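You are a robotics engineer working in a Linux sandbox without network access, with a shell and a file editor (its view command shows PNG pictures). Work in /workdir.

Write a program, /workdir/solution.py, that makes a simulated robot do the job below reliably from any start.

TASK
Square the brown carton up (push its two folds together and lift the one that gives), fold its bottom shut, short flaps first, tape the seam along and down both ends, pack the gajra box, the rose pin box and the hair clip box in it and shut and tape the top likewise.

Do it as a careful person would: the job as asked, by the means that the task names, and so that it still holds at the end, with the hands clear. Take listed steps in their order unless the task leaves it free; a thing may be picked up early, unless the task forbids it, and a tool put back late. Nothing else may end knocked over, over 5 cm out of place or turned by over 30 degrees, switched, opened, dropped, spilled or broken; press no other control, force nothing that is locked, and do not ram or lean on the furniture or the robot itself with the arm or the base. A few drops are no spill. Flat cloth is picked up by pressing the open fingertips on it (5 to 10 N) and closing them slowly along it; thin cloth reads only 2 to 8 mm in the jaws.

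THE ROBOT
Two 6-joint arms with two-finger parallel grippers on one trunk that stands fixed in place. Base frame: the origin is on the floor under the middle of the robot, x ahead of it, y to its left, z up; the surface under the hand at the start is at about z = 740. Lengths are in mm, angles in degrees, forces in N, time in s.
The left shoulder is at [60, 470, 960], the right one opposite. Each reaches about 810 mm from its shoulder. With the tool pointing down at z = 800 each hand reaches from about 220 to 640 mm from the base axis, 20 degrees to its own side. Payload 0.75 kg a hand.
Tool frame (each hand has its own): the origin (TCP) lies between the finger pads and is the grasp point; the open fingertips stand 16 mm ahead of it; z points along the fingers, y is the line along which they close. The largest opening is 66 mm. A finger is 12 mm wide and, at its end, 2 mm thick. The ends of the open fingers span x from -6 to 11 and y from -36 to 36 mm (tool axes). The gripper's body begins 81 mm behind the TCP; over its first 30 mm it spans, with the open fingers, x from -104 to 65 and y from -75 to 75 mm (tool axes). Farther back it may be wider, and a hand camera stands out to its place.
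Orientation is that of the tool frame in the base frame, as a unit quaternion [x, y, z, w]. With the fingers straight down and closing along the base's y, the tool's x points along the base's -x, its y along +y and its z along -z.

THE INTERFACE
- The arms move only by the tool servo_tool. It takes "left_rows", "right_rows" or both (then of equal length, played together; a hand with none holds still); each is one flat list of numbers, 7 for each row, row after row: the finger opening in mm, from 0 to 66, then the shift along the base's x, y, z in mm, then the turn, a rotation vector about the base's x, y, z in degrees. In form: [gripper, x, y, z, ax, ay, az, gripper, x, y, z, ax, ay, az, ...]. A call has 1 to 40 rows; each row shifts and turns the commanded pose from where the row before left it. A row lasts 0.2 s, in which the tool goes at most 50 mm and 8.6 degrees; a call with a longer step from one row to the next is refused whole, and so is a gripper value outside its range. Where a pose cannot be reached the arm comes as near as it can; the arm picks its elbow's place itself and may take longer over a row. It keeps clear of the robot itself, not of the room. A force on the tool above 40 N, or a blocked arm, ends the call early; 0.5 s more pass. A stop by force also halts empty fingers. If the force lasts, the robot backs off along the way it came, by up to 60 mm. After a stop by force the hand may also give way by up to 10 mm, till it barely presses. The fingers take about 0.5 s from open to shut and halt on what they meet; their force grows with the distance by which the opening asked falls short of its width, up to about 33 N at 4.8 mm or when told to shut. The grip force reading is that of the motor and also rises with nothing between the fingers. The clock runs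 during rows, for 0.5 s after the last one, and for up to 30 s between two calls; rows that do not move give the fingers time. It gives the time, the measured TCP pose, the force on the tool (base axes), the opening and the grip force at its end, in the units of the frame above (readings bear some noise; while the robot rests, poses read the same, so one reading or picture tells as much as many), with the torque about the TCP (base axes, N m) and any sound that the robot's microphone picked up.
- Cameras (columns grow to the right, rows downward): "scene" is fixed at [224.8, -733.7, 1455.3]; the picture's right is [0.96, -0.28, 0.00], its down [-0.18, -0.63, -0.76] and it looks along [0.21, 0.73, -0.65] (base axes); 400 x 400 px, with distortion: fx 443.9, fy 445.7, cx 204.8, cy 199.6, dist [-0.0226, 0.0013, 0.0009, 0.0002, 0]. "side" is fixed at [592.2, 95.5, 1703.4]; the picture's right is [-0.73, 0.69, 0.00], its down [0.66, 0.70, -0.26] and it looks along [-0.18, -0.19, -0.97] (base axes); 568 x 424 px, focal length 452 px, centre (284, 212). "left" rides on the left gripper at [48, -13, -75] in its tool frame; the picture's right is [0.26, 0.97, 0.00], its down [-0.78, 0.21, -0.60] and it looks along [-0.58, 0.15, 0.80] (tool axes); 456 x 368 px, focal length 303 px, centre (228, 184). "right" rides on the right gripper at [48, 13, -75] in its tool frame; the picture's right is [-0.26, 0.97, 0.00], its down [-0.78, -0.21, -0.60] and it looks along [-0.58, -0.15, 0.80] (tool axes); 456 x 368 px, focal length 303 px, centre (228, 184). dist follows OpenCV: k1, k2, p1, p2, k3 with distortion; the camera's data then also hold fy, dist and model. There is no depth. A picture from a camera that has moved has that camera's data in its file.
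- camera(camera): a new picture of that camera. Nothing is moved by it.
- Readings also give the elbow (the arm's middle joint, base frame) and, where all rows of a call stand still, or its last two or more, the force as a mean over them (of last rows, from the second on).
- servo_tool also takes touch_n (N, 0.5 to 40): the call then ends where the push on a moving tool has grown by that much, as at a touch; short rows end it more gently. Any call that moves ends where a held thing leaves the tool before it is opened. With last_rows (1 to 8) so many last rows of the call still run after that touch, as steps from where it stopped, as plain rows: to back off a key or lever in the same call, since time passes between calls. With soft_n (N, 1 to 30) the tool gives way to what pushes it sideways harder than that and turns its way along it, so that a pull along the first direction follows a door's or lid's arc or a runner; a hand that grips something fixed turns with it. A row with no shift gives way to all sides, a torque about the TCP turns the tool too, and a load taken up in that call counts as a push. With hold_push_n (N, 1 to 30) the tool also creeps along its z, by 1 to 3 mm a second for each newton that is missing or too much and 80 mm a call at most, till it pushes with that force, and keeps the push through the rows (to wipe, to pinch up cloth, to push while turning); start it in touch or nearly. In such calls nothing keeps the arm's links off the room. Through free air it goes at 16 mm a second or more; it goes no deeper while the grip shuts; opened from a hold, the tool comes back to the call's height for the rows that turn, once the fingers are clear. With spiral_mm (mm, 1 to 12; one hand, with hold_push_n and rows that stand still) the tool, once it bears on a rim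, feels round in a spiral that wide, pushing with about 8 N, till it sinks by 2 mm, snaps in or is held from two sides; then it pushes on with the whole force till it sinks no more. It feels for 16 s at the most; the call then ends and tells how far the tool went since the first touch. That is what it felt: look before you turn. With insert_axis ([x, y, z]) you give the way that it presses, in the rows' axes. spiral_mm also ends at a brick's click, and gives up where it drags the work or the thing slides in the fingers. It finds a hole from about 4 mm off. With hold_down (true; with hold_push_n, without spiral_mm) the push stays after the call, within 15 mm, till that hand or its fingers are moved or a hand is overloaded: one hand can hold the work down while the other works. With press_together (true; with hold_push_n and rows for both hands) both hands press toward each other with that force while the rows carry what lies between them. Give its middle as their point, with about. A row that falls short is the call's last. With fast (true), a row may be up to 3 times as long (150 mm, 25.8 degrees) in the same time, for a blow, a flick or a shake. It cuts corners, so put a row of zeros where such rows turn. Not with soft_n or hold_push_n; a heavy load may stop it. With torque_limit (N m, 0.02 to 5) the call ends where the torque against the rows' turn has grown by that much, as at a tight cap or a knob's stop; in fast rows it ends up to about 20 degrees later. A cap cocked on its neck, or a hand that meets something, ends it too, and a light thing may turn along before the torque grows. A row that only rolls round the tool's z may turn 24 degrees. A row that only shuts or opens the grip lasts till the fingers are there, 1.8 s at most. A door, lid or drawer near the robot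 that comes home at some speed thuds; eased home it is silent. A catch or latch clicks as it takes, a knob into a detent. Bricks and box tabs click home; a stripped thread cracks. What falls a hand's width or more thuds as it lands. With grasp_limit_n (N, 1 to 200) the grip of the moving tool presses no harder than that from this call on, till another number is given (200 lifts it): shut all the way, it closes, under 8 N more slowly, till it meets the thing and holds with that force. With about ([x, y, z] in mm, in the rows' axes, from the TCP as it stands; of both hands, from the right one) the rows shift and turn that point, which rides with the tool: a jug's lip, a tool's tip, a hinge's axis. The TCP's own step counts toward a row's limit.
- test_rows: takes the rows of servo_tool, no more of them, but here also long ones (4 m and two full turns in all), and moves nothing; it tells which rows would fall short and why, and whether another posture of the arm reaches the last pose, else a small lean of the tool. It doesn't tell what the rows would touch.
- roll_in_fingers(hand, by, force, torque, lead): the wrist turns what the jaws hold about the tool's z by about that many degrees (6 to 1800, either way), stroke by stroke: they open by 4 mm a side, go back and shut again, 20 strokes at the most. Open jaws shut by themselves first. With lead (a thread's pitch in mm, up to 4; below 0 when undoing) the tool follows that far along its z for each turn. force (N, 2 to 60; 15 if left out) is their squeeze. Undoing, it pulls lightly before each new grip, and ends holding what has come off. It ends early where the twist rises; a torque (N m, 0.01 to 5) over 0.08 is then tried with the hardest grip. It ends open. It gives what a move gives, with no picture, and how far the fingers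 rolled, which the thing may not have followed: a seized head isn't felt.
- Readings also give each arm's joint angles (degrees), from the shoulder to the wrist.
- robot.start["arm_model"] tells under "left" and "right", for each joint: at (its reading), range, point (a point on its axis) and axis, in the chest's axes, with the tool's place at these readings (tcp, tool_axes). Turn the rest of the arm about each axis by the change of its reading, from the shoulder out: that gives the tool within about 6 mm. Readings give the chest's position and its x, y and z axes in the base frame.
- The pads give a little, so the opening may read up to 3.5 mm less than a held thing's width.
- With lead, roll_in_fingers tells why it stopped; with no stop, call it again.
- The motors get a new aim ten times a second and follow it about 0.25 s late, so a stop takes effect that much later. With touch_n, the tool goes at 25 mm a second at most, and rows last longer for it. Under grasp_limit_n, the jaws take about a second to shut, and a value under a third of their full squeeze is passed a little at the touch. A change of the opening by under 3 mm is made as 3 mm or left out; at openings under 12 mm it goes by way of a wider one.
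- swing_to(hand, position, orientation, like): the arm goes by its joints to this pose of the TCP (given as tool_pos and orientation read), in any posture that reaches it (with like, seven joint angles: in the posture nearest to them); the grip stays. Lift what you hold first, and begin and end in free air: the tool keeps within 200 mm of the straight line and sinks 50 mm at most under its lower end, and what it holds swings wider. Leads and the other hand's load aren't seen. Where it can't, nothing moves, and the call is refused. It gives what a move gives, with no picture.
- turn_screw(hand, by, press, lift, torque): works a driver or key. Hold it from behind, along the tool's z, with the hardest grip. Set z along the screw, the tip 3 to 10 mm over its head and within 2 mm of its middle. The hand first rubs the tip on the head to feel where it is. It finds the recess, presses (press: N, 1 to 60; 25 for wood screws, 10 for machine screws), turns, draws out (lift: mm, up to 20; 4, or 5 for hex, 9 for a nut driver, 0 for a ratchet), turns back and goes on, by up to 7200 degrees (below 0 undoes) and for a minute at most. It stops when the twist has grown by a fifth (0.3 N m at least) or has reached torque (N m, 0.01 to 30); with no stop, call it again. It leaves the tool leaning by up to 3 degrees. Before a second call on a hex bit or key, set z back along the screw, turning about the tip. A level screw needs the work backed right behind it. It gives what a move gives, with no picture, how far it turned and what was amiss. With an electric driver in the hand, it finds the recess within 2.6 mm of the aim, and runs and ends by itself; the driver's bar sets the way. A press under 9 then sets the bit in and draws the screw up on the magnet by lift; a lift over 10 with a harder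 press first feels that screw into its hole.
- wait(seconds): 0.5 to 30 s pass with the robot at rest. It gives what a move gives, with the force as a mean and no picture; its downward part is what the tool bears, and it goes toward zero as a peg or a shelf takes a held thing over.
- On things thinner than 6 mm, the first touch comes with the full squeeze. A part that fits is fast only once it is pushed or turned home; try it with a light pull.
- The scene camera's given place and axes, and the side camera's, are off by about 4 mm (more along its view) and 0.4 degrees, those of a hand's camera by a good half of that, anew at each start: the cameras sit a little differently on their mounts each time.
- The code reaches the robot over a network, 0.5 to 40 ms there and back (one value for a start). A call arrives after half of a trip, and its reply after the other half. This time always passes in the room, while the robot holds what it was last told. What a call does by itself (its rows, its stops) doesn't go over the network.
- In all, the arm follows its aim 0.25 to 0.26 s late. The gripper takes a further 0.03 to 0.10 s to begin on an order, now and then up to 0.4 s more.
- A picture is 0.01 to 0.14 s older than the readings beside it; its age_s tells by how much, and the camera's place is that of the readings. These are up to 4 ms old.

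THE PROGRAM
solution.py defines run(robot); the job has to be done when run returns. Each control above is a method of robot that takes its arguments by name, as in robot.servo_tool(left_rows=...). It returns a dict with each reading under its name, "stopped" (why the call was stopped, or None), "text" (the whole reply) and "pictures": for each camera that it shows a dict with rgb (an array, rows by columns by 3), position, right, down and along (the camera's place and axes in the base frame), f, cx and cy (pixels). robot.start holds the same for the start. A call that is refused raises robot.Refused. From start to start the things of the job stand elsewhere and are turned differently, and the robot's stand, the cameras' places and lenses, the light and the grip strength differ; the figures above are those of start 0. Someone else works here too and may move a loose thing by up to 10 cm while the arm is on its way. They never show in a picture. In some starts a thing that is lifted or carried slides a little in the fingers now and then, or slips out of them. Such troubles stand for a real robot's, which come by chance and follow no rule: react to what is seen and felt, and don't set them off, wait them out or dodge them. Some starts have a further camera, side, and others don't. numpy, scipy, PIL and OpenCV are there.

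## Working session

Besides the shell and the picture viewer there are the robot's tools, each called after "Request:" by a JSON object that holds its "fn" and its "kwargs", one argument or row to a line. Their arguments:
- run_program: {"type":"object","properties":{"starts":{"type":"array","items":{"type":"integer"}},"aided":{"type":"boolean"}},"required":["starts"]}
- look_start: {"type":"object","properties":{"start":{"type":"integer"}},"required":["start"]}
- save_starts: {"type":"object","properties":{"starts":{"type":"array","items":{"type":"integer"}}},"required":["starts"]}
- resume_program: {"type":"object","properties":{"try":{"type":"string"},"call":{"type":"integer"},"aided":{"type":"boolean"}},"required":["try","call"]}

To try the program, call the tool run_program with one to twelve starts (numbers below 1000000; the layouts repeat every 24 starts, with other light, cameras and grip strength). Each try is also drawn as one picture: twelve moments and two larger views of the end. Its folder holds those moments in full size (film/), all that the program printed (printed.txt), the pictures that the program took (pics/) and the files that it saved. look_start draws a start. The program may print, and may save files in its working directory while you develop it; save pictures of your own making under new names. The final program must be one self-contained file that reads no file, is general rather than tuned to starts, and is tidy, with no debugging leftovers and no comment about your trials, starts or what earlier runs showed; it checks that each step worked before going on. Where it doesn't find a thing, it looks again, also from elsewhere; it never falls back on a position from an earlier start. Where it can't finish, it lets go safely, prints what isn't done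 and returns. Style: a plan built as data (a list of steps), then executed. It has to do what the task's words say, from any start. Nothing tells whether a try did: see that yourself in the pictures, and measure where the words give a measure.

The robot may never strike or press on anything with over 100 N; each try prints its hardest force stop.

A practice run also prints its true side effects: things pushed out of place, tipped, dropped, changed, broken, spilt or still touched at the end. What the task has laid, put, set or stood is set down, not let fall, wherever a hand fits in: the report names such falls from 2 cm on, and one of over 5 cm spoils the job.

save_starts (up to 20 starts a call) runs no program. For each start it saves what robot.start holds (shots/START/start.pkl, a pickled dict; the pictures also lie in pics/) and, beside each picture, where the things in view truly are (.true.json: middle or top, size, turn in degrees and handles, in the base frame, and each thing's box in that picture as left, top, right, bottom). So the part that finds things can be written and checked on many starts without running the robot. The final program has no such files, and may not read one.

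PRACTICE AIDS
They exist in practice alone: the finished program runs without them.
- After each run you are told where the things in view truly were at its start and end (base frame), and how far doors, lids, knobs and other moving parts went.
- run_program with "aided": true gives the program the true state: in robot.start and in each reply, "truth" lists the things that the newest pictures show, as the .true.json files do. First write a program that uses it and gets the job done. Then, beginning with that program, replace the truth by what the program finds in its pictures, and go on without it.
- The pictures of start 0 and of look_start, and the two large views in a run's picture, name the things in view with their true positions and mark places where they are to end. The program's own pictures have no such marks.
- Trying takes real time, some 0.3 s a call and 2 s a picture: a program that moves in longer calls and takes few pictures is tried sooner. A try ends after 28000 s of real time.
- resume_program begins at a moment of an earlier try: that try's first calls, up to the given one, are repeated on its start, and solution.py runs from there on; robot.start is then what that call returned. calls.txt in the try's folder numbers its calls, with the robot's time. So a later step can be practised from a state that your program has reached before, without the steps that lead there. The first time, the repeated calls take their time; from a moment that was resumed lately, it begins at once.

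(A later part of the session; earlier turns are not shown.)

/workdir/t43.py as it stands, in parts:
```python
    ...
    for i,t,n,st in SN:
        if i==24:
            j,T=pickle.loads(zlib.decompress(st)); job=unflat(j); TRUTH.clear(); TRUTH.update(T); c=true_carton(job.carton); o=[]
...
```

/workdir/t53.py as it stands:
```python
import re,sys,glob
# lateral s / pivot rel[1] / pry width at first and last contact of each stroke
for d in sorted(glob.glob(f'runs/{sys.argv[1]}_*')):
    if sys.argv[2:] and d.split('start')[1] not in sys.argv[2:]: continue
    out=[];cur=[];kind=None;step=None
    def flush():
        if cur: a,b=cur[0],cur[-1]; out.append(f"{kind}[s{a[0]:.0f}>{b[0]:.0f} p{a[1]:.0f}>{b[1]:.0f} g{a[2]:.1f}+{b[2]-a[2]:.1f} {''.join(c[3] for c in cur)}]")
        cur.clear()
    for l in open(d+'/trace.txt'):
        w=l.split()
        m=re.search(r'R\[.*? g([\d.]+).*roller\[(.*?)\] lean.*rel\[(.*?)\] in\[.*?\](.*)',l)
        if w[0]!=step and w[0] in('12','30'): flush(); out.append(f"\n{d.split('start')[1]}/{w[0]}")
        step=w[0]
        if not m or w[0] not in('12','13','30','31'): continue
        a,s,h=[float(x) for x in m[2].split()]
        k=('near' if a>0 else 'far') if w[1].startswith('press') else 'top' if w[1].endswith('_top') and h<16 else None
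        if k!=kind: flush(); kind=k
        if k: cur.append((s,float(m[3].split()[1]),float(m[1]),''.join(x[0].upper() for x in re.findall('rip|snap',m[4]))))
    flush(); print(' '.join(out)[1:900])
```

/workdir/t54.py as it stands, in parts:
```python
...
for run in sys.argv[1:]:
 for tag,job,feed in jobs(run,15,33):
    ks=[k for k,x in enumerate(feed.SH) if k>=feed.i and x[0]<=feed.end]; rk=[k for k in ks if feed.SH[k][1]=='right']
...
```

```bash
cd /workdir && sed -i "s/in('12','30')/in('13','31')/; s/in('12','13','30','31')/in('13','14','31','32')/" t53.py && sed -i 's/jobs(run,15,33)/jobs(run,16,34)/' t54.py && sed -i 's/if i==24/if i==26/' t43.py && cat t47.py t46.py t48.py t49.py off.py
```

```text
exec(open('off.py').read())
# unrolled end walls from the right hand's pictures
rows=[]; S=1.0
for tag,job,feed in jobs(sys.argv[1],15,33):
    ks=[k for k,x in enumerate(feed.SH) if k>=feed.i and x[0]<=feed.end and x[1]=='right']; ims=[]
    for k,end in zip(ks[:2],(-1,1)):
        feed.i=k; feed.camera('right'); feed.i=k
        job.rig.q={h:job.rig.read_joints(h) if hasattr(job.rig,'read_joints') else job.rig.q[h] for h in HANDS}
        v=job.eyes.view('right'); c=true_carton(job.carton)
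        a=np.arange(-50,50,S); d=np.arange(-20,80,S)
        g=np.array([[c.at(end*(103.5+min(dd,0)),aa,c.top()-max(dd,0)) for aa in a] for dd in d])
        im=v.sample(v.lens['rgb'],g).astype(float); im=np.clip(im*150/np.median(im[25:,:,0]),0,255).astype(np.uint8)
        for m in range(20,100,10): im[m,:4]=255
        ims.append(im)
    if len(ims)<2: continue
    im=np.hstack(ims+[ims[0][:,:6]*0]); im=np.vstack([im[:12]*0,im]); cv2.putText(im,tag[4:],(2,10),0,.4,(255,255,255)); rows.append(im)
L=rows; L+=[L[0]*0]*(-len(L)%8)
Image.fromarray(np.vstack([np.hstack(L[i:i+8]) for i in range(0,len(L),8)])).save('m.png')
exec(open('off.py').read())
rows={}
for tag,job,feed in jobs(sys.argv[1],14,31):
    i=max(k for k,x in enumerate(feed.SH) if x[0]<=feed.end and x[1]=='side'); feed.i=i; ims=[]
    for v in job.eyes.views():
        c=true_carton(job.carton); g=c.at(z=0)+floor_grid(c.yaw+90,np.arange(-60,60,1.5),np.arange(-120,120,1.5),c.top())
        ims.append(v.sample(v.lens['rgb'],g))
    im=np.hstack(ims); cv2.putText(im,tag[4:],(2,10),0,.4,(255,255,255)); rows[tag]=im
L=list(rows.values()); L+=[L[0]*0]*(-len(L)%4)
Image.fromarray(np.vstack([np.hstack(L[i:i+4]) for i in range(0,len(L),4)])).save('m.png')
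import re,sys,glob
for d in sorted(glob.glob(f'runs/{sys.argv[1]}_*')):
    if sys.argv[2:] and d.split('start')[1] not in sys.argv[2:]: continue
    out=[]
    for l in open(d+'/trace.txt'):
        w=l.split()
        if w[1].startswith(('press','sweep')):
            m=re.search(r'R\[.*? g(\d+).*roller\[(.*?)\] lean(-?\d+).*in\[.*?\](.*)',l)
            if not m: out.append('?'); continue
            a,s,h=[float(x) for x in m[2].split()]
            if not out: out=[f"{d[-2:]}/{w[0]} {'near' if a>0 else 'far '} s{s:.0f}"]
            out.append(f"{abs(a):.0f},{h:.0f},g{m[1]}"+m[4].strip().replace('rip','R').replace('snap','S').replace(', ',''))
        elif out: print(' '.join(out)); out=[]
import re,sys,glob
# roller path with sounds
for d in sorted(glob.glob(f'runs/{sys.argv[1]}_start{sys.argv[2]}')):
    out=[];last=None
    for l in open(d+'/trace.txt'):
        w=l.split()
        m=re.search(r'R\[(.*?)\] e\[(.*?)\] F\[(.*?)\] g(\d+).*roller\[(.*?)\] lean(-?\d+).*in\[(.*?)\](.*)',l)
        if not m or (sys.argv[3:] and w[0] not in sys.argv[3:]): continue
        a,s,h=[float(x) for x in m[5].split()]
        if abs(s)>60: continue
        n=w[1].split('<')[0]+'<'+w[1].split('<')[-1][-4:]
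        if n!=last: out.append(f'\n{w[0]} {n}:'); last=n
        out.append(f"({a:.0f},{s:.0f},{h:.0f} l{m[6]} g{m[4]})"+m[8].strip().replace('rip','R').replace('snap','S').replace(', ',''))
    print(' '.join(out))
"""offline replay of a run's pictures: jobs(run,step) yields (job, feed)"""
import pickle,sys,glob,json,zlib,os,builtins
from PIL import Image
exec(''.join(open(f'/workdir/src/{f}.py').read() for f in('head','core','shapes','eyes','moves','job','main')))
_d=open('/workdir/src/dev.py').read(); TRUTH={}
exec(_d[_d.index('def true_carton'):_d.index('def status')]); exec(_d[_d.index('def flat'):_d.index('def run(')])
np.set_printoptions(precision=0,suppress=True,linewidth=200)
class Feed:
    Refused=KeyError
    def __init__(s,d):
        s.SN,s.SH=pickle.load(open(d+'/data.pkl','rb')); fs=sorted((f for f in glob.glob(d+'/pics/*.png')),key=lambda f:int(os.path.basename(f).split('_')[0]))
        cams=[c for _,c,_,_ in s.SH]; names=[f.split('_')[-1][:-4] for f in fs]
        k=[i for i in range(len(fs)) if names[i:i+len(cams)]==cams][-1]; s.fs=fs[k:k+len(cams)]; s.i=0
    def seek(s,n): s.i=[i for i,x in enumerate(s.SH) if x[0]>n][0]
    def camera(s,camera):
        while s.SH[s.i][1]!=camera: s.i+=1
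        s.n,_,r,T=s.SH[s.i]; f=s.file=s.fs[s.i]; s.i+=1; s.job.rig.reading=r; TRUTH.clear(); TRUTH.update(T)
        p=json.load(open(f[:-3]+'json')); p['rgb']=np.array(Image.open(f).convert('RGB')); return {'pictures':{camera:p}}
def jobs(run,*steps):
    for d in sorted(glob.glob(f'/workdir/runs/{run}'+'*'*('start' not in run)),key=lambda d:(d.split('_start')[0],int(d.split('start')[1]))):
        feed=Feed(d)
        for j,(i,t,n,st) in enumerate(feed.SN):
            if i in steps:
                job=unflat(pickle.loads(zlib.decompress(st))[0]); job.eyes.rig=job.rig; upgrade(job); job.rig.robot=feed; feed.job=job
                feed.end=feed.SN[j+1][2] if j+1<len(feed.SN) else 1e9
                try: feed.seek(n)
                except IndexError: continue
                yield f"{d.split('/')[-1].replace('start','')}/{i}",job,feed
```

Request:
{"fn": "run_program", "kwargs": {
  "starts": [62,64,40,55,69,66,71,72,73,74,75,76],
  "aided": true
}}

```text
start 62: the program ran to its end; ended at 2095 s after 1002 calls; force stops 0; side effects: carton back top is still touched; tape gun is still touched; picture: runs/126_start62/film.png
truly, at the start (base frame, mm): brown carton middle [397.0, -129.0, 742.0], turned -90.0 degrees; gajra box middle [297.0, 59.0, 758.0], turned 108.0 degrees; brown carton inside top [358.0, -129.0, 813.0], turned -90.0 degrees; rose pin box middle [520.0, 185.0, 755.0], turned 10.0 degrees; hair clip box middle [429.0, 52.0, 757.0], turned -49.0 degrees; brown carton left bottom flap middle [320.0, -99.0, 748.0], turned to 0.0 degrees (shut 90.0, open 0.0); brown carton front bottom flap middle [316.0, -129.0, 742.0], turned to 0.0 degrees (shut 90.0, open 0.0); brown carton back bottom flap middle [315.0, -269.0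, 751.0], turned to 0.0 degrees (shut 90.0, open 0.0); brown carton left wall middle [397.0, -99.0, 748.0], turned to 2.0 degrees (shut 90.0, open 0.0); brown carton back wall middle [396.0, -269.0, 751.0], turned to 178.0 degrees (shut 90.0, open 0.0); brown carton right bottom flap middle [319.0, -299.0, 744.0], turned to -0.0 degrees (shut 90.0, open 0.0); brown carton right wall middle [396.0, -300.0, 744.0], turned to 2.0 degrees (shut 90.0, open 0.0); brown carton left top flap middle [475.0, -100.0, 748.0], turned to 0.0 degrees (shut 90.0, open 0.0); brown carton front top flap middle [478.0, -130.0, 742.0], turned to 0.0 degrees (shut 90.0, open 0.0); brown carton back top flap middle [478.0, -270.0, 751.0], turned to 0.0 degrees (shut 90.0, open 0.0); brown carton right top flap middle [473.0, -300.0, 744.0], turned to -0.0 degrees (shut 90.0, open 0.0)
truly, at the end (base frame, mm): brown carton middle [337.0, -79.0, 787.0], turned 164.0 degrees; brown carton back top flap middle [366.0, 25.0, 833.0], turned to 90.3 degrees (shut 90.0, open 0.0); brown carton back wall middle [376.0, 60.0, 787.0], turned to 90.5 degrees (shut 90.0, open 0.0); brown carton right top flap middle [293.0, 9.0, 829.0], turned to 90.0 degrees (shut 90.0, open 0.0); red tape gun middle [550.0, -108.0, 985.0], turned 126.0 degrees; brown carton left top flap middle [420.0, -28.0, 829.0], turned to 90.0 degrees (shut 90.0, open 0.0); brown carton front top flap middle [347.0, -45.0, 833.0], turned to 90.1 degrees (shut 90.0, open 0.0); brown carton right wall middle [259.0, 19.0, 787.0], turned to 89.5 degrees (shut 90.0, open 0.0); brown carton left wall middle [454.0, -38.0, 787.0], turned to 89.5 degrees (shut 90.0, open 0.0); carton leaflet middle [652.0, -96.0, 873.0], turned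 -87.0 degrees
truly, parts that move: brown carton left bottom flap turns from 90 (shut) to 0 (open) degrees: 0 at the start, -0.1 to 135.2 on the way, 89.7 at the end; brown carton front bottom flap turns from 90 (shut) to 0 (open) degrees: 0 at the start, 0 to 90.3 on the way, 89.9 at the end; brown carton back bottom flap turns from 90 (shut) to 0 (open) degrees: 0 at the start, -0.2 to 90.4 on the way, 89.9 at the end; brown carton left wall turns from 90 (shut) to 0 (open) degrees: 2 at the start, 2 to 135 on the way, 89.5 at the end; brown carton back wall turns from 90 (shut) to 0 (open) degrees: 178 at the start, 45 to 178 on the way, 90.5 at the end; brown carton right bottom flap turns from 90 (shut) to 0 (open) degrees: -0 at the start, -0.3 to 132.6 on the way, 89.7 at the end; brown carton right wall turns from 90 (shut) to 0 (open) degrees: 2 at the start, 2 to 135 on the way, 89.5 at the end; brown carton left top flap turns from 90 (shut) to 0 (open) degrees: 0 at the start, 0 to 128 on the way, 90 at the end

start 64: the program ran to its end; ended at 1857 s after 862 calls; force stops 0; side effects: carton back top is still touched; tape gun is still touched; picture: runs/126_start64/film.png
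truly, at the start (base frame, mm): brown carton middle [371.0, -51.0, 742.0], turned -93.0 degrees; gajra box middle [387.0, 113.0, 758.0], turned -167.0 degrees; brown carton inside top [332.0, -49.0, 813.0], turned -93.0 degrees; rose pin box middle [387.0, 213.0, 755.0], turned -17.0 degrees; hair clip box middle [512.0, 115.0, 757.0], turned 71.0 degrees; brown carton back wall middle [365.0, -191.0, 751.0], turned to 178.0 degrees (shut 90.0, open 0.0); brown carton back bottom flap middle [284.0, -187.0, 751.0], turned to 0.0 degrees (shut 90.0, open 0.0); brown carton front bottom flap middle [290.0, -47.0, 742.0], turned to 0.0 degrees (shut 90.0, open 0.0); brown carton left wall middle [373.0, -21.0, 748.0], turned to 2.0 degrees (shut 90.0, open 0.0); brown carton left bottom flap middle [295.0, -17.0, 748.0], turned to 0.0 degrees (shut 90.0, open 0.0); brown carton right bottom flap middle [286.0, -217.0, 744.0], turned to -0.0 degrees (shut 90.0, open 0.0); brown carton right wall middle [363.0, -221.0, 744.0], turned to 2.0 degrees (shut 90.0, open 0.0); brown carton back top flap middle [446.0, -195.0, 751.0], turned to 0.0 degrees (shut 90.0, open 0.0); brown carton front top flap middle [452.0, -55.0, 742.0], turned to 0.0 degrees (shut 90.0, open 0.0); brown carton left top flap middle [450.0, -25.0, 748.0], turned to 0.0 degrees (shut 90.0, open 0.0); brown carton right top flap middle [441.0, -225.0, 744.0], turned to -0.0 degrees (shut 90.0, open 0.0)
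truly, at the end (base frame, mm): brown carton middle [350.0, -83.0, 787.0], turned 159.0 degrees; brown carton back top flap middle [385.0, 19.0, 833.0], turned to 90.3 degrees (shut 90.0, open 0.0); brown carton back wall middle [397.0, 53.0, 787.0], turned to 91.5 degrees (shut 90.0, open 0.0); brown carton right top flap middle [312.0, 9.0, 829.0], turned to 90.0 degrees (shut 90.0, open 0.0); red tape gun middle [174.0, 78.0, 971.0], turned -8.0 degrees; brown carton left top flap middle [435.0, -39.0, 829.0], turned to 90.0 degrees (shut 90.0, open 0.0); brown carton front top flap middle [363.0, -49.0, 833.0], turned to 90.1 degrees (shut 90.0, open 0.0); brown carton right wall middle [278.0, 21.0, 787.0], turned to 88.5 degrees (shut 90.0, open 0.0); brown carton left wall middle [469.0, -51.0, 787.0], turned to 88.5 degrees (shut 90.0, open 0.0); carton leaflet middle [695.0, -141.0, 873.0], turned -90.0 degrees
truly, parts that move: brown carton back wall turns from 90 (shut) to 0 (open) degrees: 178 at the start, 45 to 178 on the way, 91.5 at the end; brown carton back bottom flap turns from 90 (shut) to 0 (open) degrees: 0 at the start, -0.3 to 90.4 on the way, 90 at the end; brown carton front bottom flap turns from 90 (shut) to 0 (open) degrees: 0 at the start, 0 to 90.4 on the way, 90 at the end; brown carton left wall turns from 90 (shut) to 0 (open) degrees: 2 at the start, 2 to 135 on the way, 88.5 at the end; brown carton left bottom flap turns from 90 (shut) to 0 (open) degrees: 0 at the start, -0.5 to 137.4 on the way, 89.7 at the end; brown carton right bottom flap turns from 90 (shut) to 0 (open) degrees: -0 at the start, -0.3 to 133.4 on the way, 89.8 at the end; brown carton right wall turns from 90 (shut) to 0 (open) degrees: 2 at the start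, 2 to 135 on the way, 88.5 at the end; brown carton back top flap turns from 90 (shut) to 0 (open) degrees: 0 at the start, -113.3 to 90.4 on the way, 90.3 at the end

start 40: the program ran to its end; ended at 1592 s after 686 calls; force stops 0; side effects: none; picture: runs/126_start40/film.png
truly, at the start (base frame, mm): brown carton middle [371.0, -51.0, 742.0], turned -93.0 degrees; gajra box middle [387.0, 113.0, 758.0], turned -167.0 degrees; brown carton inside top [332.0, -49.0, 813.0], turned -93.0 degrees; rose pin box middle [387.0, 213.0, 755.0], turned -17.0 degrees; hair clip box middle [512.0, 115.0, 757.0], turned 71.0 degrees; brown carton back bottom flap middle [284.0, -187.0, 751.0], turned to 0.0 degrees (shut 90.0, open 0.0); brown carton back wall middle [365.0, -191.0, 751.0], turned to 178.0 degrees (shut 90.0, open 0.0); brown carton left bottom flap middle [295.0, -17.0, 748.0], turned to 0.0 degrees (shut 90.0, open 0.0); brown carton right bottom flap middle [286.0, -217.0, 744.0], turned to -0.0 degrees (shut 90.0, open 0.0); brown carton front bottom flap middle [290.0, -47.0, 742.0], turned to 0.0 degrees (shut 90.0, open 0.0); brown carton left wall middle [373.0, -21.0, 748.0], turned to 2.0 degrees (shut 90.0, open 0.0); brown carton right wall middle [363.0, -221.0, 744.0], turned to 2.0 degrees (shut 90.0, open 0.0); brown carton back top flap middle [446.0, -195.0, 751.0], turned to 0.0 degrees (shut 90.0, open 0.0); brown carton right top flap middle [441.0, -225.0, 744.0], turned to -0.0 degrees (shut 90.0, open 0.0); brown carton front top flap middle [452.0, -55.0, 742.0], turned to 0.0 degrees (shut 90.0, open 0.0); brown carton left top flap middle [450.0, -25.0, 748.0], turned to 0.0 degrees (shut 90.0,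 open 0.0)
truly, at the end (base frame, mm): brown carton middle [352.0, -89.0, 787.0], turned 159.0 degrees; silk kerchief middle [413.0, -641.0, 765.0], its own corners [[305.0, -660.0, 804.0], [325.0, -545.0, 740.0], [553.0, -679.0, 741.0], [463.0, -765.0, 776.0]], 27% lying open; red tape gun middle [403.0, -404.0, 769.0], turned 14.0 degrees; brown carton back top flap middle [388.0, 12.0, 833.0], turned to 90.3 degrees (shut 90.0, open 0.0); brown carton right top flap middle [314.0, 2.0, 829.0], turned to 90.0 degrees (shut 90.0, open 0.0)
truly, parts that move: brown carton back bottom flap turns from 90 (shut) to 0 (open) degrees: 0 at the start, -1.5 to 90.4 on the way, 90 at the end; brown carton back wall turns from 90 (shut) to 0 (open) degrees: 178 at the start, 45 to 178 on the way, 90.7 at the end; brown carton left bottom flap turns from 90 (shut) to 0 (open) degrees: 0 at the start, -0.4 to 137.1 on the way, 89.7 at the end; brown carton right bottom flap turns from 90 (shut) to 0 (open) degrees: -0 at the start, -0 to 131.4 on the way, 89.7 at the end; brown carton front bottom flap turns from 90 (shut) to 0 (open) degrees: 0 at the start, -0.3 to 90.3 on the way, 90 at the end; brown carton left wall turns from 90 (shut) to 0 (open) degrees: 2 at the start, 2 to 135 on the way, 89.3 at the end; brown carton right wall turns from 90 (shut) to 0 (open) degrees: 2 at the start, 2 to 135 on the way, 89.3 at the end; brown carton back top flap turns from 90 (shut) to 0 (open) degrees: 0 at the start, -114.7 to 90.4 on the way, 90.3 at the end

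start 55: the program ran to its end; ended at 887 s after 378 calls; force stops 0; side effects: carton back bottom is still touched; picture: runs/126_start55/film.png
truly, at the start (base frame, mm): brown carton middle [407.0, -83.0, 742.0], turned -70.0 degrees; gajra box middle [349.0, 160.0, 758.0], turned -168.0 degrees; brown carton inside top [370.0, -97.0, 813.0], turned -70.0 degrees; rose pin box middle [494.0, 107.0, 755.0], turned 159.0 degrees; hair clip box middle [644.0, 159.0, 757.0], turned -176.0 degrees; brown carton left bottom flap middle [324.0, -82.0, 748.0], turned to 0.0 degrees (shut 90.0, open 0.0); brown carton front bottom flap middle [331.0, -112.0, 742.0], turned to 0.0 degrees (shut 90.0, open 0.0); brown carton back bottom flap middle [379.0, -243.0, 751.0], turned to 0.0 degrees (shut 90.0, open 0.0); brown carton left wall middle [396.0, -55.0, 748.0], turned to 2.0 degrees (shut 90.0, open 0.0); brown carton left top flap middle [469.0, -28.0, 748.0], turned to 0.0 degrees (shut 90.0, open 0.0); brown carton back wall middle [456.0, -215.0, 751.0], turned to 178.0 degrees (shut 90.0, open 0.0); brown carton right bottom flap middle [393.0, -270.0, 744.0], turned to -0.0 degrees (shut 90.0, open 0.0); brown carton right wall middle [466.0, -243.0, 744.0], turned to 2.0 degrees (shut 90.0, open 0.0); brown carton front top flap middle [483.0, -55.0, 742.0], turned to 0.0 degrees (shut 90.0, open 0.0); brown carton back top flap middle [532.0, -186.0, 751.0], turned to 0.0 degrees (shut 90.0, open 0.0); brown carton right top flap middle [539.0, -216.0, 744.0], turned to -0.0 degrees (shut 90.0, open 0.0)
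truly, at the end (base frame, mm): brown carton middle [346.0, -93.0, 856.0], turned -19.0 degrees; gajra box middle [325.0, 243.0, 758.0], turned 180.0 degrees; brown carton inside top [369.0, -25.0, 896.0], turned -19.0 degrees; rose pin box middle [469.0, 240.0, 755.0], turned -180.0 degrees; hair clip box middle [644.0, 159.0, 757.0], turned -176.0 degrees; brown carton left bottom flap middle [307.0, -4.0, 898.0], turned to 90.0 degrees (shut 90.0, open 0.0); brown carton left wall middle [274.0, 8.0, 856.0], turned to 89.2 degrees (shut 90.0, open 0.0); brown carton front bottom flap middle [357.0, -59.0, 902.0], turned to 90.2 degrees (shut 90.0, open 0.0); brown carton back bottom flap middle [383.0, 8.0, 902.0], turned to 90.3 degrees (shut 90.0, open 0.0); brown carton back wall middle [395.0, 42.0, 856.0], turned to 90.8 degrees (shut 90.0, open 0.0); brown carton left top flap middle [274.0, 8.0, 779.0], turned to -0.0 degrees (shut 90.0, open 0.0); brown carton right bottom flap middle [433.0, -47.0, 898.0], turned to 90.0 degrees (shut 90.0, open 0.0); brown carton front top flap middle [345.0, -94.0, 775.0], turned to -1.9 degrees (shut 90.0, open 0.0); brown carton right wall middle [466.0, -59.0, 856.0], turned to 89.2 degrees (shut 90.0, open 0.0); red tape gun middle [468.0, -238.0, 769.0], turned -135.0 degrees; brown carton right top flap middle [466.0, -59.0, 779.0], turned to 0.0 degrees (shut 90.0, open 0.0)
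truly, parts that move: brown carton left bottom flap turns from 90 (shut) to 0 (open) degrees: 0 at the start, 0 to 136.5 on the way, 90 at the end; brown carton front bottom flap turns from 90 (shut) to 0 (open) degrees: 0 at the start, -0.6 to 90.4 on the way, 90.2 at the end; brown carton back bottom flap turns from 90 (shut) to 0 (open) degrees: 0 at the start, -0.1 to 90.3 on the way, 90.3 at the end; brown carton left wall turns from 90 (shut) to 0 (open) degrees: 2 at the start, 2 to 135 on the way, 89.2 at the end; brown carton left top flap turns from 90 (shut) to 0 (open) degrees: 0 at the start, 0 to 0 on the way, -0 at the end; brown carton back wall turns from 90 (shut) to 0 (open) degrees: 178 at the start, 45 to 178 on the way, 90.8 at the end; brown carton right bottom flap turns from 90 (shut) to 0 (open) degrees: -0 at the start, -0.2 to 135 on the way, 90 at the end; brown carton right wall turns from 90 (shut) to 0 (open) degrees: 2 at the start, 2 to 135 on the way, 89.2 at the end

start 69: the program ran to its end; ended at 1585 s after 748 calls; force stops 0; side effects: carton back top is still touched; carton front top is still touched; tape gun is still touched; picture: runs/126_start69/film.png
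truly, at the start (base frame, mm): gajra box middle [314.0, 191.0, 758.0], turned 104.0 degrees; brown carton inside top [394.0, -38.0, 813.0], turned -90.0 degrees; rose pin box middle [456.0, 182.0, 755.0], turned -82.0 degrees; hair clip box middle [554.0, 157.0, 757.0], turned -74.0 degrees; brown carton left bottom flap middle [357.0, -8.0, 748.0], turned to 0.0 degrees (shut 90.0, open 0.0); brown carton front bottom flap middle [353.0, -38.0, 742.0], turned to 0.0 degrees (shut 90.0, open 0.0); brown carton left wall middle [434.0, -9.0, 748.0], turned to 2.0 degrees (shut 90.0, open 0.0); brown carton back bottom flap middle [352.0, -178.0, 751.0], turned to 0.0 degrees (shut 90.0, open 0.0); brown carton back wall middle [433.0, -179.0, 751.0], turned to 178.0 degrees (shut 90.0, open 0.0); brown carton right bottom flap middle [355.0, -208.0, 744.0], turned to -0.0 degrees (shut 90.0, open 0.0); brown carton left top flap middle [511.0, -9.0, 748.0], turned to 0.0 degrees (shut 90.0, open 0.0); brown carton right wall middle [433.0, -209.0, 744.0], turned to 2.0 degrees (shut 90.0, open 0.0); brown carton front top flap middle [515.0, -39.0, 742.0], turned to 0.0 degrees (shut 90.0, open 0.0); brown carton back top flap middle [514.0, -179.0, 751.0], turned to 0.0 degrees (shut 90.0, open 0.0); brown carton right top flap middle [510.0, -209.0, 744.0], turned to -0.0 degrees (shut 90.0, open 0.0); carton leaflet middle [711.0, -65.0, 873.0], turned -90.0 degrees
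truly, at the end (base frame, mm): brown carton middle [431.0, -35.0, 787.0], turned -156.0 degrees; brown carton right top flap middle [340.0, 3.0, 829.0], turned to 90.0 degrees (shut 90.0, open 0.0); brown carton right wall middle [307.0, -12.0, 787.0], turned to 88.4 degrees (shut 90.0, open 0.0); red tape gun middle [499.0, 34.0, 1001.0], turned 115.0 degrees; brown carton back top flap middle [384.0, 62.0, 833.0], turned to 90.3 degrees (shut 90.0, open 0.0); brown carton front top flap middle [417.0, -3.0, 833.0], turned to 90.3 degrees (shut 90.0, open 0.0); brown carton back wall middle [369.0, 94.0, 787.0], turned to 91.6 degrees (shut 90.0, open 0.0); brown carton left top flap middle [461.0, 56.0, 829.0], turned to 90.0 degrees (shut 90.0, open 0.0); brown carton left wall middle [493.0, 71.0, 787.0], turned to 88.4 degrees (shut 90.0, open 0.0); carton leaflet middle [711.0, -65.0, 873.0], turned -90.0 degrees
truly, parts that move: brown carton left bottom flap turns from 90 (shut) to 0 (open) degrees: 0 at the start, 0 to 135 on the way, 89.7 at the end; brown carton front bottom flap turns from 90 (shut) to 0 (open) degrees: 0 at the start, 0 to 90.4 on the way, 90 at the end; brown carton left wall turns from 90 (shut) to 0 (open) degrees: 2 at the start, 2 to 135 on the way, 88.4 at the end; brown carton back bottom flap turns from 90 (shut) to 0 (open) degrees: 0 at the start, -0.3 to 90.4 on the way, 90 at the end; brown carton back wall turns from 90 (shut) to 0 (open) degrees: 178 at the start, 45 to 178 on the way, 91.6 at the end; brown carton right bottom flap turns from 90 (shut) to 0 (open) degrees: -0 at the start, -0.3 to 132.7 on the way, 89.9 at the end; brown carton left top flap turns from 90 (shut) to 0 (open) degrees: 0 at the start,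 0 to 129.5 on the way, 90 at the end; brown carton right wall turns from 90 (shut) to 0 (open) degrees: 2 at the start, 2 to 135 on the way, 88.4 at the end

start 66: the program ran to its end; ended at 1559 s after 681 calls; force stops 0; side effects: none; picture: runs/126_start66/film.png
truly, at the start (base frame, mm): gajra box middle [373.0, 154.0, 758.0], turned -72.0 degrees; brown carton inside top [418.0, -46.0, 813.0], turned -114.0 degrees; rose pin box middle [463.0, 137.0, 755.0], turned -87.0 degrees; hair clip box middle [629.0, 153.0, 757.0], turned -4.0 degrees; brown carton back bottom flap middle [323.0, -158.0, 751.0], turned to 0.0 degrees (shut 90.0, open 0.0); brown carton back wall middle [398.0, -190.0, 751.0], turned to 178.0 degrees (shut 90.0, open 0.0); brown carton right bottom flap middle [315.0, -187.0, 744.0], turned to -0.0 degrees (shut 90.0, open 0.0); brown carton front bottom flap middle [379.0, -30.0, 742.0], turned to 0.0 degrees (shut 90.0, open 0.0); brown carton left bottom flap middle [395.0, -4.0, 748.0], turned to 0.0 degrees (shut 90.0, open 0.0); brown carton right wall middle [385.0, -218.0, 744.0], turned to 2.0 degrees (shut 90.0, open 0.0); brown carton left wall middle [466.0, -35.0, 748.0], turned to 2.0 degrees (shut 90.0, open 0.0); brown carton back top flap middle [472.0, -223.0, 751.0], turned to 0.0 degrees (shut 90.0, open 0.0); brown carton right top flap middle [456.0, -249.0, 744.0], turned to -0.0 degrees (shut 90.0, open 0.0); brown carton front top flap middle [528.0, -95.0, 742.0], turned to 0.0 degrees (shut 90.0, open 0.0); brown carton left top flap middle [537.0, -66.0, 748.0], turned to 0.0 degrees (shut 90.0, open 0.0); carton leaflet middle [710.0, -114.0, 873.0], turned -87.0 degrees
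truly, at the end (base frame, mm): brown carton middle [351.0, -81.0, 787.0], turned 162.0 degrees; silk kerchief middle [463.0, -691.0, 765.0], its own corners [[355.0, -710.0, 804.0], [375.0, -595.0, 740.0], [603.0, -729.0, 741.0], [513.0, -815.0, 776.0]], 27% lying open; red tape gun middle [529.0, -481.0, 769.0], turned 7.0 degrees; brown carton back top flap middle [383.0, 22.0, 833.0], turned to 90.3 degrees (shut 90.0, open 0.0); brown carton back wall middle [394.0, 56.0, 787.0], turned to 91.0 degrees (shut 90.0, open 0.0); brown carton right top flap middle [310.0, 9.0, 829.0], turned to 90.0 degrees (shut 90.0, open 0.0)
truly, parts that move: brown carton back bottom flap turns from 90 (shut) to 0 (open) degrees: 0 at the start, -0.4 to 90.4 on the way, 90 at the end; brown carton back wall turns from 90 (shut) to 0 (open) degrees: 178 at the start, 45 to 178 on the way, 91 at the end; brown carton right bottom flap turns from 90 (shut) to 0 (open) degrees: -0 at the start, -0.2 to 131.8 on the way, 89.7 at the end; brown carton front bottom flap turns from 90 (shut) to 0 (open) degrees: 0 at the start, -0.8 to 90.4 on the way, 90 at the end; brown carton left bottom flap turns from 90 (shut) to 0 (open) degrees: 0 at the start, 0 to 134 on the way, 89.7 at the end; brown carton right wall turns from 90 (shut) to 0 (open) degrees: 2 at the start, 2 to 135 on the way, 89 at the end; brown carton left wall turns from 90 (shut) to 0 (open) degrees: 2 at the start, 2 to 135 on the way, 89 at the end; brown carton back top flap turns from 90 (shut) to 0 (open) degrees: 0 at the start, -113.8 to 90.4 on the way, 90.3 at the end

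start 71: the program ran to its end; ended at 1747 s after 791 calls; force stops 0; side effects: none; picture: runs/126_start71/film.png
truly, at the start (base frame, mm): brown carton middle [468.0, -66.0, 742.0], turned -102.0 degrees; gajra box middle [343.0, 144.0, 758.0], turned 130.0 degrees; brown carton inside top [430.0, -57.0, 813.0], turned -102.0 degrees; rose pin box middle [463.0, 199.0, 755.0], turned -84.0 degrees; hair clip box middle [646.0, 166.0, 757.0], turned 138.0 degrees; brown carton back bottom flap middle [359.0, -185.0, 751.0], turned to 0.0 degrees (shut 90.0, open 0.0); brown carton right bottom flap middle [357.0, -216.0, 744.0], turned to -0.0 degrees (shut 90.0, open 0.0); brown carton front bottom flap middle [389.0, -49.0, 742.0], turned to 0.0 degrees (shut 90.0, open 0.0); brown carton left bottom flap middle [399.0, -20.0, 748.0], turned to 0.0 degrees (shut 90.0, open 0.0); brown carton back wall middle [439.0, -203.0, 751.0], turned to 178.0 degrees (shut 90.0, open 0.0); brown carton right wall middle [432.0, -232.0, 744.0], turned to 2.0 degrees (shut 90.0, open 0.0); brown carton left wall middle [475.0, -36.0, 748.0], turned to 2.0 degrees (shut 90.0, open 0.0); brown carton back top flap middle [518.0, -220.0, 751.0], turned to 0.0 degrees (shut 90.0, open 0.0); brown carton right top flap middle [508.0, -248.0, 744.0], turned to -0.0 degrees (shut 90.0, open 0.0); brown carton front top flap middle [548.0, -83.0, 742.0], turned to 0.0 degrees (shut 90.0, open 0.0); brown carton left top flap middle [550.0, -53.0, 748.0], turned to 0.0 degrees (shut 90.0, open 0.0)
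truly, at the end (base frame, mm): brown carton middle [349.0, -86.0, 787.0], turned 161.0 degrees; red tape gun middle [455.0, -442.0, 769.0], turned 12.0 degrees; brown carton front top flap middle [361.0, -52.0, 833.0], turned to 90.2 degrees (shut 90.0, open 0.0); silk kerchief middle [463.0, -641.0, 765.0], its own corners [[355.0, -660.0, 804.0], [375.0, -545.0, 740.0], [603.0, -679.0, 741.0], [513.0, -765.0, 776.0]], 27% lying open; brown carton left top flap middle [435.0, -39.0, 829.0], turned to 90.0 degrees (shut 90.0, open 0.0); brown carton back top flap middle [383.0, 17.0, 833.0], turned to 90.3 degrees (shut 90.0, open 0.0); brown carton back wall middle [395.0, 51.0, 787.0], turned to 90.4 degrees (shut 90.0, open 0.0); brown carton right top flap middle [310.0, 4.0, 829.0], turned to 90.0 degrees (shut 90.0, open 0.0)
truly, parts that move: brown carton back bottom flap turns from 90 (shut) to 0 (open) degrees: 0 at the start, -2.4 to 90.4 on the way, 90 at the end; brown carton right bottom flap turns from 90 (shut) to 0 (open) degrees: -0 at the start, -0 to 135.1 on the way, 89.7 at the end; brown carton front bottom flap turns from 90 (shut) to 0 (open) degrees: 0 at the start, -0.5 to 90.4 on the way, 90 at the end; brown carton left bottom flap turns from 90 (shut) to 0 (open) degrees: 0 at the start, 0 to 136.9 on the way, 89.7 at the end; brown carton back wall turns from 90 (shut) to 0 (open) degrees: 178 at the start, 45 to 178 on the way, 90.4 at the end; brown carton right wall turns from 90 (shut) to 0 (open) degrees: 2 at the start, 2 to 135 on the way, 89.6 at the end; brown carton left wall turns from 90 (shut) to 0 (open) degrees: 2 at the start, 2 to 135 on the way, 89.6 at the end; brown carton back top flap turns from 90 (shut) to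 0 (open) degrees: 0 at the start, -115.7 to 90.4 on the way, 90.3 at the end

start 72: the program ran to its end; ended at 1605 s after 733 calls; force stops 0; side effects: none; picture: runs/126_start72/film.png
truly, at the start (base frame, mm): gajra box middle [310.0, 107.0, 758.0], turned 60.0 degrees; brown carton inside top [397.0, -149.0, 813.0], turned -125.0 degrees; rose pin box middle [439.0, 51.0, 755.0], turned -34.0 degrees; hair clip box middle [628.0, 142.0, 757.0], turned -115.0 degrees; brown carton back wall middle [349.0, -286.0, 751.0], turned to 178.0 degrees (shut 90.0, open 0.0); brown carton back bottom flap middle [283.0, -239.0, 751.0], turned to 0.0 degrees (shut 90.0, open 0.0); brown carton front bottom flap middle [363.0, -125.0, 742.0], turned to 0.0 degrees (shut 90.0, open 0.0); brown carton left wall middle [447.0, -147.0, 748.0], turned to 2.0 degrees (shut 90.0, open 0.0); brown carton left bottom flap middle [384.0, -103.0, 748.0], turned to 0.0 degrees (shut 90.0, open 0.0); brown carton right wall middle [332.0, -311.0, 744.0], turned to 2.0 degrees (shut 90.0, open 0.0); brown carton right bottom flap middle [269.0, -266.0, 744.0], turned to -0.0 degrees (shut 90.0, open 0.0); brown carton back top flap middle [416.0, -333.0, 751.0], turned to 0.0 degrees (shut 90.0, open 0.0); brown carton front top flap middle [496.0, -219.0, 742.0], turned to 0.0 degrees (shut 90.0, open 0.0); brown carton left top flap middle [510.0, -192.0, 748.0], turned to 0.0 degrees (shut 90.0, open 0.0); brown carton right top flap middle [395.0, -355.0, 744.0], turned to -0.0 degrees (shut 90.0, open 0.0); red tape gun middle [417.0, -457.0, 769.0], turned 11.0 degrees
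truly, at the end (base frame, mm): brown carton middle [350.0, -83.0, 787.0], turned 162.0 degrees; red tape gun middle [437.0, -462.0, 769.0], turned 8.0 degrees; silk kerchief middle [413.0, -691.0, 765.0], its own corners [[305.0, -710.0, 804.0], [325.0, -595.0, 740.0], [553.0, -729.0, 741.0], [463.0, -815.0, 776.0]], 27% lying open; brown carton back top flap middle [382.0, 21.0, 833.0], turned to 90.3 degrees (shut 90.0, open 0.0); brown carton back wall middle [393.0, 55.0, 787.0], turned to 90.7 degrees (shut 90.0, open 0.0); brown carton right top flap middle [309.0, 7.0, 829.0], turned to 90.0 degrees (shut 90.0, open 0.0)
truly, parts that move: brown carton back wall turns from 90 (shut) to 0 (open) degrees: 178 at the start, 45 to 178 on the way, 90.7 at the end; brown carton back bottom flap turns from 90 (shut) to 0 (open) degrees: 0 at the start, -0.8 to 90.4 on the way, 90 at the end; brown carton front bottom flap turns from 90 (shut) to 0 (open) degrees: 0 at the start, -0.2 to 90.4 on the way, 90 at the end; brown carton left wall turns from 90 (shut) to 0 (open) degrees: 2 at the start, 2 to 135 on the way, 89.3 at the end; brown carton left bottom flap turns from 90 (shut) to 0 (open) degrees: 0 at the start, -0.3 to 130.2 on the way, 89.7 at the end; brown carton right wall turns from 90 (shut) to 0 (open) degrees: 2 at the start, 2 to 135 on the way, 89.3 at the end; brown carton right bottom flap turns from 90 (shut) to 0 (open) degrees: -0 at the start, -0 to 133.7 on the way, 89.7 at the end; brown carton back top flap turns from 90 (shut) to 0 (open) degrees: 0 at the start, -113.8 to 90.4 on the way, 90.3 at the end

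start 73: the program ran to its end; ended at 1647 s after 788 calls; force stops 0; side effects: none; picture: runs/126_start73/film.png
truly, at the start (base frame, mm): brown carton middle [399.0, -132.0, 742.0], turned -96.0 degrees; gajra box middle [331.0, 94.0, 758.0], turned -88.0 degrees; brown carton inside top [360.0, -128.0, 813.0], turned -96.0 degrees; rose pin box middle [476.0, 47.0, 755.0], turned -46.0 degrees; hair clip box middle [611.0, 98.0, 757.0], turned 100.0 degrees; brown carton left bottom flap middle [325.0, -94.0, 748.0], turned to 0.0 degrees (shut 90.0, open 0.0); brown carton front bottom flap middle [318.0, -124.0, 742.0], turned to 0.0 degrees (shut 90.0, open 0.0); brown carton back bottom flap middle [304.0, -263.0, 751.0], turned to 0.0 degrees (shut 90.0, open 0.0); brown carton left wall middle [402.0, -102.0, 748.0], turned to 2.0 degrees (shut 90.0, open 0.0); brown carton back wall middle [385.0, -271.0, 751.0], turned to 178.0 degrees (shut 90.0, open 0.0); brown carton right bottom flap middle [305.0, -293.0, 744.0], turned to -0.0 degrees (shut 90.0, open 0.0); brown carton right wall middle [382.0, -301.0, 744.0], turned to 2.0 degrees (shut 90.0, open 0.0); brown carton left top flap middle [479.0, -110.0, 748.0], turned to 0.0 degrees (shut 90.0, open 0.0); brown carton front top flap middle [480.0, -140.0, 742.0], turned to 0.0 degrees (shut 90.0, open 0.0); brown carton back top flap middle [466.0, -280.0, 751.0], turned to 0.0 degrees (shut 90.0, open 0.0); brown carton right top flap middle [459.0, -309.0, 744.0], turned to -0.0 degrees (shut 90.0, open 0.0)
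truly, at the end (base frame, mm): brown carton middle [351.0, -87.0, 787.0], turned 161.0 degrees; red tape gun middle [480.0, -479.0, 769.0], turned 7.0 degrees; brown carton front top flap middle [363.0, -53.0, 833.0], turned to 90.2 degrees (shut 90.0, open 0.0); brown carton back top flap middle [386.0, 16.0, 833.0], turned to 90.3 degrees (shut 90.0, open 0.0); brown carton left top flap middle [437.0, -41.0, 829.0], turned to 90.0 degrees (shut 90.0, open 0.0); brown carton back wall middle [398.0, 49.0, 787.0], turned to 90.6 degrees (shut 90.0, open 0.0); brown carton right top flap middle [312.0, 4.0, 829.0], turned to 90.0 degrees (shut 90.0, open 0.0)
truly, parts that move: brown carton left bottom flap turns from 90 (shut) to 0 (open) degrees: 0 at the start, -0.2 to 138 on the way, 89.8 at the end; brown carton front bottom flap turns from 90 (shut) to 0 (open) degrees: 0 at the start, 0 to 90.4 on the way, 90 at the end; brown carton back bottom flap turns from 90 (shut) to 0 (open) degrees: 0 at the start, -0.3 to 90.4 on the way, 90 at the end; brown carton left wall turns from 90 (shut) to 0 (open) degrees: 2 at the start, 2 to 135 on the way, 89.4 at the end; brown carton back wall turns from 90 (shut) to 0 (open) degrees: 178 at the start, 45 to 178 on the way, 90.6 at the end; brown carton right bottom flap turns from 90 (shut) to 0 (open) degrees: -0 at the start, -0 to 134.6 on the way, 89.7 at the end; brown carton right wall turns from 90 (shut) to 0 (open) degrees: 2 at the start, 2 to 135 on the way, 89.4 at the end; brown carton left top flap turns from 90 (shut) to 0 (open) degrees: 0 at the start, -0.3 to 129.4 on the way, 90 at the end

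start 74: the program ran to its end; ended at 1450 s after 644 calls; force stops 0; side effects: none; picture: runs/126_start74/film.png
truly, at the start (base frame, mm): brown carton middle [415.0, -110.0, 742.0], turned -98.0 degrees; gajra box middle [347.0, 162.0, 758.0], turned -63.0 degrees; brown carton inside top [376.0, -105.0, 813.0], turned -98.0 degrees; rose pin box middle [447.0, 85.0, 755.0], turned 90.0 degrees; hair clip box middle [583.0, 137.0, 757.0], turned 79.0 degrees; brown carton back bottom flap middle [314.0, -237.0, 751.0], turned to 0.0 degrees (shut 90.0, open 0.0); brown carton front bottom flap middle [334.0, -99.0, 742.0], turned to 0.0 degrees (shut 90.0, open 0.0); brown carton left bottom flap middle [342.0, -69.0, 748.0], turned to 0.0 degrees (shut 90.0, open 0.0); brown carton back wall middle [395.0, -249.0, 751.0], turned to 178.0 degrees (shut 90.0, open 0.0); brown carton left wall middle [419.0, -80.0, 748.0], turned to 2.0 degrees (shut 90.0, open 0.0); brown carton right wall middle [390.0, -279.0, 744.0], turned to 2.0 degrees (shut 90.0, open 0.0); brown carton back top flap middle [475.0, -260.0, 751.0], turned to 0.0 degrees (shut 90.0, open 0.0); brown carton left top flap middle [496.0, -91.0, 748.0], turned to 0.0 degrees (shut 90.0, open 0.0); brown carton front top flap middle [495.0, -122.0, 742.0], turned to 0.0 degrees (shut 90.0, open 0.0); red tape gun middle [427.0, -432.0, 769.0], turned 4.0 degrees; carton leaflet middle [724.0, -231.0, 873.0], turned -96.0 degrees
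truly, at the end (base frame, mm): brown carton middle [356.0, -83.0, 787.0], turned 160.0 degrees; silk kerchief middle [463.0, -641.0, 765.0], its own corners [[355.0, -660.0, 804.0], [375.0, -545.0, 740.0], [603.0, -679.0, 741.0], [513.0, -765.0, 776.0]], 27% lying open; red tape gun middle [427.0, -420.0, 769.0], turned 16.0 degrees; brown carton back top flap middle [392.0, 18.0, 833.0], turned to 90.3 degrees (shut 90.0, open 0.0); brown carton right top flap middle [317.0, 7.0, 829.0], turned to 90.0 degrees (shut 90.0, open 0.0); brown carton back wall middle [404.0, 52.0, 787.0], turned to 90.2 degrees (shut 90.0, open 0.0)
truly, parts that move: brown carton back bottom flap turns from 90 (shut) to 0 (open) degrees: 0 at the start, -0.1 to 90.4 on the way, 90 at the end; brown carton front bottom flap turns from 90 (shut) to 0 (open) degrees: 0 at the start, -0.2 to 90.3 on the way, 90 at the end; brown carton left bottom flap turns from 90 (shut) to 0 (open) degrees: 0 at the start, -0.1 to 137.1 on the way, 89.7 at the end; brown carton back wall turns from 90 (shut) to 0 (open) degrees: 178 at the start, 45 to 178 on the way, 90.2 at the end; brown carton left wall turns from 90 (shut) to 0 (open) degrees: 2 at the start, 2 to 135 on the way, 89.8 at the end; brown carton right wall turns from 90 (shut) to 0 (open) degrees: 2 at the start, 2 to 135 on the way, 89.8 at the end; brown carton back top flap turns from 90 (shut) to 0 (open) degrees: 0 at the start, -115.3 to 90.4 on the way, 90.3 at the end; brown carton left top flap turns from 90 (shut) to 0 (open) degrees: 0 at the start, 0 to 129 on the way, 90 at the end

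start 75: the program ran to its end; ended at 1461 s after 640 calls; force stops 0; side effects: none; picture: runs/126_start75/film.png
truly, at the start (base frame, mm): brown carton middle [445.0, -131.0, 742.0], turned -96.0 degrees; gajra box middle [299.0, 128.0, 758.0], turned -166.0 degrees; brown carton inside top [406.0, -126.0, 813.0], turned -96.0 degrees; rose pin box middle [430.0, 150.0, 755.0], turned -90.0 degrees; hair clip box middle [459.0, 25.0, 757.0], turned -10.0 degrees; brown carton left bottom flap middle [371.0, -93.0, 748.0], turned to 0.0 degrees (shut 90.0, open 0.0); brown carton front bottom flap middle [364.0, -122.0, 742.0], turned to 0.0 degrees (shut 90.0, open 0.0); brown carton back bottom flap middle [349.0, -261.0, 751.0], turned to 0.0 degrees (shut 90.0, open 0.0); brown carton left wall middle [448.0, -101.0, 748.0], turned to 2.0 degrees (shut 90.0, open 0.0); brown carton back wall middle [430.0, -270.0, 751.0], turned to 178.0 degrees (shut 90.0, open 0.0); brown carton left top flap middle [525.0, -109.0, 748.0], turned to 0.0 degrees (shut 90.0, open 0.0); brown carton front top flap middle [526.0, -139.0, 742.0], turned to 0.0 degrees (shut 90.0, open 0.0); brown carton back top flap middle [511.0, -278.0, 751.0], turned to 0.0 degrees (shut 90.0, open 0.0); carton leaflet middle [692.0, -186.0, 873.0], turned -90.0 degrees; red tape gun middle [412.0, -487.0, 769.0], turned 2.0 degrees
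truly, at the end (base frame, mm): brown carton middle [345.0, -84.0, 787.0], turned 161.0 degrees; red tape gun middle [418.0, -485.0, 769.0], turned 6.0 degrees; silk kerchief middle [413.0, -691.0, 765.0], its own corners [[305.0, -710.0, 804.0], [325.0, -595.0, 740.0], [553.0, -729.0, 741.0], [463.0, -815.0, 776.0]], 27% lying open; brown carton back top flap middle [379.0, 18.0, 833.0], turned to 90.3 degrees (shut 90.0, open 0.0); brown carton back wall middle [390.0, 52.0, 787.0], turned to 90.7 degrees (shut 90.0, open 0.0); brown carton right top flap middle [305.0, 6.0, 829.0], turned to 90.0 degrees (shut 90.0, open 0.0)
truly, parts that move: brown carton left bottom flap turns from 90 (shut) to 0 (open) degrees: 0 at the start, -0.1 to 134.8 on the way, 89.7 at the end; brown carton front bottom flap turns from 90 (shut) to 0 (open) degrees: 0 at the start, -0.2 to 90.4 on the way, 90 at the end; brown carton back bottom flap turns from 90 (shut) to 0 (open) degrees: 0 at the start, -0.3 to 90.4 on the way, 90 at the end; brown carton left wall turns from 90 (shut) to 0 (open) degrees: 2 at the start, 2 to 135 on the way, 89.3 at the end; brown carton back wall turns from 90 (shut) to 0 (open) degrees: 178 at the start, 45 to 178 on the way, 90.7 at the end; brown carton left top flap turns from 90 (shut) to 0 (open) degrees: 0 at the start, -0.7 to 124.5 on the way, 90 at the end; brown carton front top flap turns from 90 (shut) to 0 (open) degrees: 0 at the start, -0.3 to 90.4 on the way, 90.3 at the end; brown carton back top flap turns from 90 (shut) to 0 (open) degrees: 0 at the start, -113.3 to 90.3 on the way, 90.3 at the end

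start 76: the program ran to its end; ended at 1076 s after 477 calls; force stops 0; side effects: carton back bottom is still touched; tape gun is still touched; picture: runs/126_start76/film.png
truly, at the start (base frame, mm): brown carton middle [439.0, -140.0, 742.0], turned -88.0 degrees; gajra box middle [303.0, 68.0, 758.0], turned 88.0 degrees; brown carton inside top [400.0, -141.0, 813.0], turned -88.0 degrees; rose pin box middle [416.0, 136.0, 755.0], turned -105.0 degrees; hair clip box middle [506.0, 98.0, 757.0], turned -107.0 degrees; brown carton front bottom flap middle [358.0, -143.0, 742.0], turned to 0.0 degrees (shut 90.0, open 0.0); brown carton left bottom flap middle [361.0, -113.0, 748.0], turned to 0.0 degrees (shut 90.0, open 0.0); brown carton back bottom flap middle [364.0, -283.0, 751.0], turned to 0.0 degrees (shut 90.0, open 0.0); brown carton left wall middle [438.0, -110.0, 748.0], turned to 2.0 degrees (shut 90.0, open 0.0); brown carton back wall middle [445.0, -280.0, 751.0], turned to 178.0 degrees (shut 90.0, open 0.0); brown carton right bottom flap middle [369.0, -313.0, 744.0], turned to -0.0 degrees (shut 90.0, open 0.0); brown carton right wall middle [446.0, -310.0, 744.0], turned to 2.0 degrees (shut 90.0, open 0.0); brown carton left top flap middle [515.0, -106.0, 748.0], turned to 0.0 degrees (shut 90.0, open 0.0); brown carton front top flap middle [520.0, -136.0, 742.0], turned to 0.0 degrees (shut 90.0, open 0.0); brown carton back top flap middle [526.0, -276.0, 751.0], turned to -0.0 degrees (shut 90.0, open 0.0); brown carton right top flap middle [523.0, -306.0, 744.0], turned to -0.0 degrees (shut 90.0, open 0.0)
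truly, at the end (base frame, mm): brown carton middle [320.0, -85.0, 856.0], turned -20.0 degrees; gajra box middle [278.0, 192.0, 758.0], turned 0.0 degrees; brown carton inside top [345.0, -17.0, 896.0], turned -20.0 degrees; rose pin box middle [415.0, 191.0, 755.0], turned -180.0 degrees; hair clip box middle [506.0, 98.0, 757.0], turned -107.0 degrees; brown carton back bottom flap middle [358.0, 16.0, 902.0], turned to 90.3 degrees (shut 90.0, open 0.0); brown carton back wall middle [370.0, 50.0, 856.0], turned to 90.4 degrees (shut 90.0, open 0.0); red tape gun middle [158.0, 74.0, 998.0], turned -29.0 degrees; brown carton left bottom flap middle [283.0, 5.0, 898.0], turned to 90.0 degrees (shut 90.0, open 0.0); brown carton right bottom flap middle [407.0, -40.0, 898.0], turned to 90.0 degrees (shut 90.0, open 0.0); brown carton front bottom flap middle [332.0, -51.0, 902.0], turned to 89.8 degrees (shut 90.0, open 0.0); brown carton left wall middle [249.0, 17.0, 856.0], turned to 89.6 degrees (shut 90.0, open 0.0); brown carton right wall middle [441.0, -52.0, 856.0], turned to 89.6 degrees (shut 90.0, open 0.0); brown carton left top flap middle [249.0, 17.0, 779.0], turned to -0.0 degrees (shut 90.0, open 0.0); brown carton right top flap middle [441.0, -52.0, 779.0], turned to 0.0 degrees (shut 90.0, open 0.0); brown carton front top flap middle [320.0, -85.0, 775.0], turned to -0.4 degrees (shut 90.0, open 0.0)
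truly, parts that move: brown carton front bottom flap turns from 90 (shut) to 0 (open) degrees: 0 at the start, -0.1 to 90.4 on the way, 89.8 at the end; brown carton left bottom flap turns from 90 (shut) to 0 (open) degrees: 0 at the start, -0.1 to 137.7 on the way, 90 at the end; brown carton back bottom flap turns from 90 (shut) to 0 (open) degrees: 0 at the start, -2.9 to 90.4 on the way, 90.3 at the end; brown carton left wall turns from 90 (shut) to 0 (open) degrees: 2 at the start, 2 to 135 on the way, 89.6 at the end; brown carton back wall turns from 90 (shut) to 0 (open) degrees: 178 at the start, 45 to 178 on the way, 90.4 at the end; brown carton right bottom flap turns from 90 (shut) to 0 (open) degrees: -0 at the start, -0 to 139.6 on the way, 90 at the end; brown carton right wall turns from 90 (shut) to 0 (open) degrees: 2 at the start, 2 to 135 on the way, 89.6 at the end; brown carton left top flap turns from 90 (shut) to 0 (open) degrees: 0 at the start, 0 to 0 on the way, -0 at the end
```

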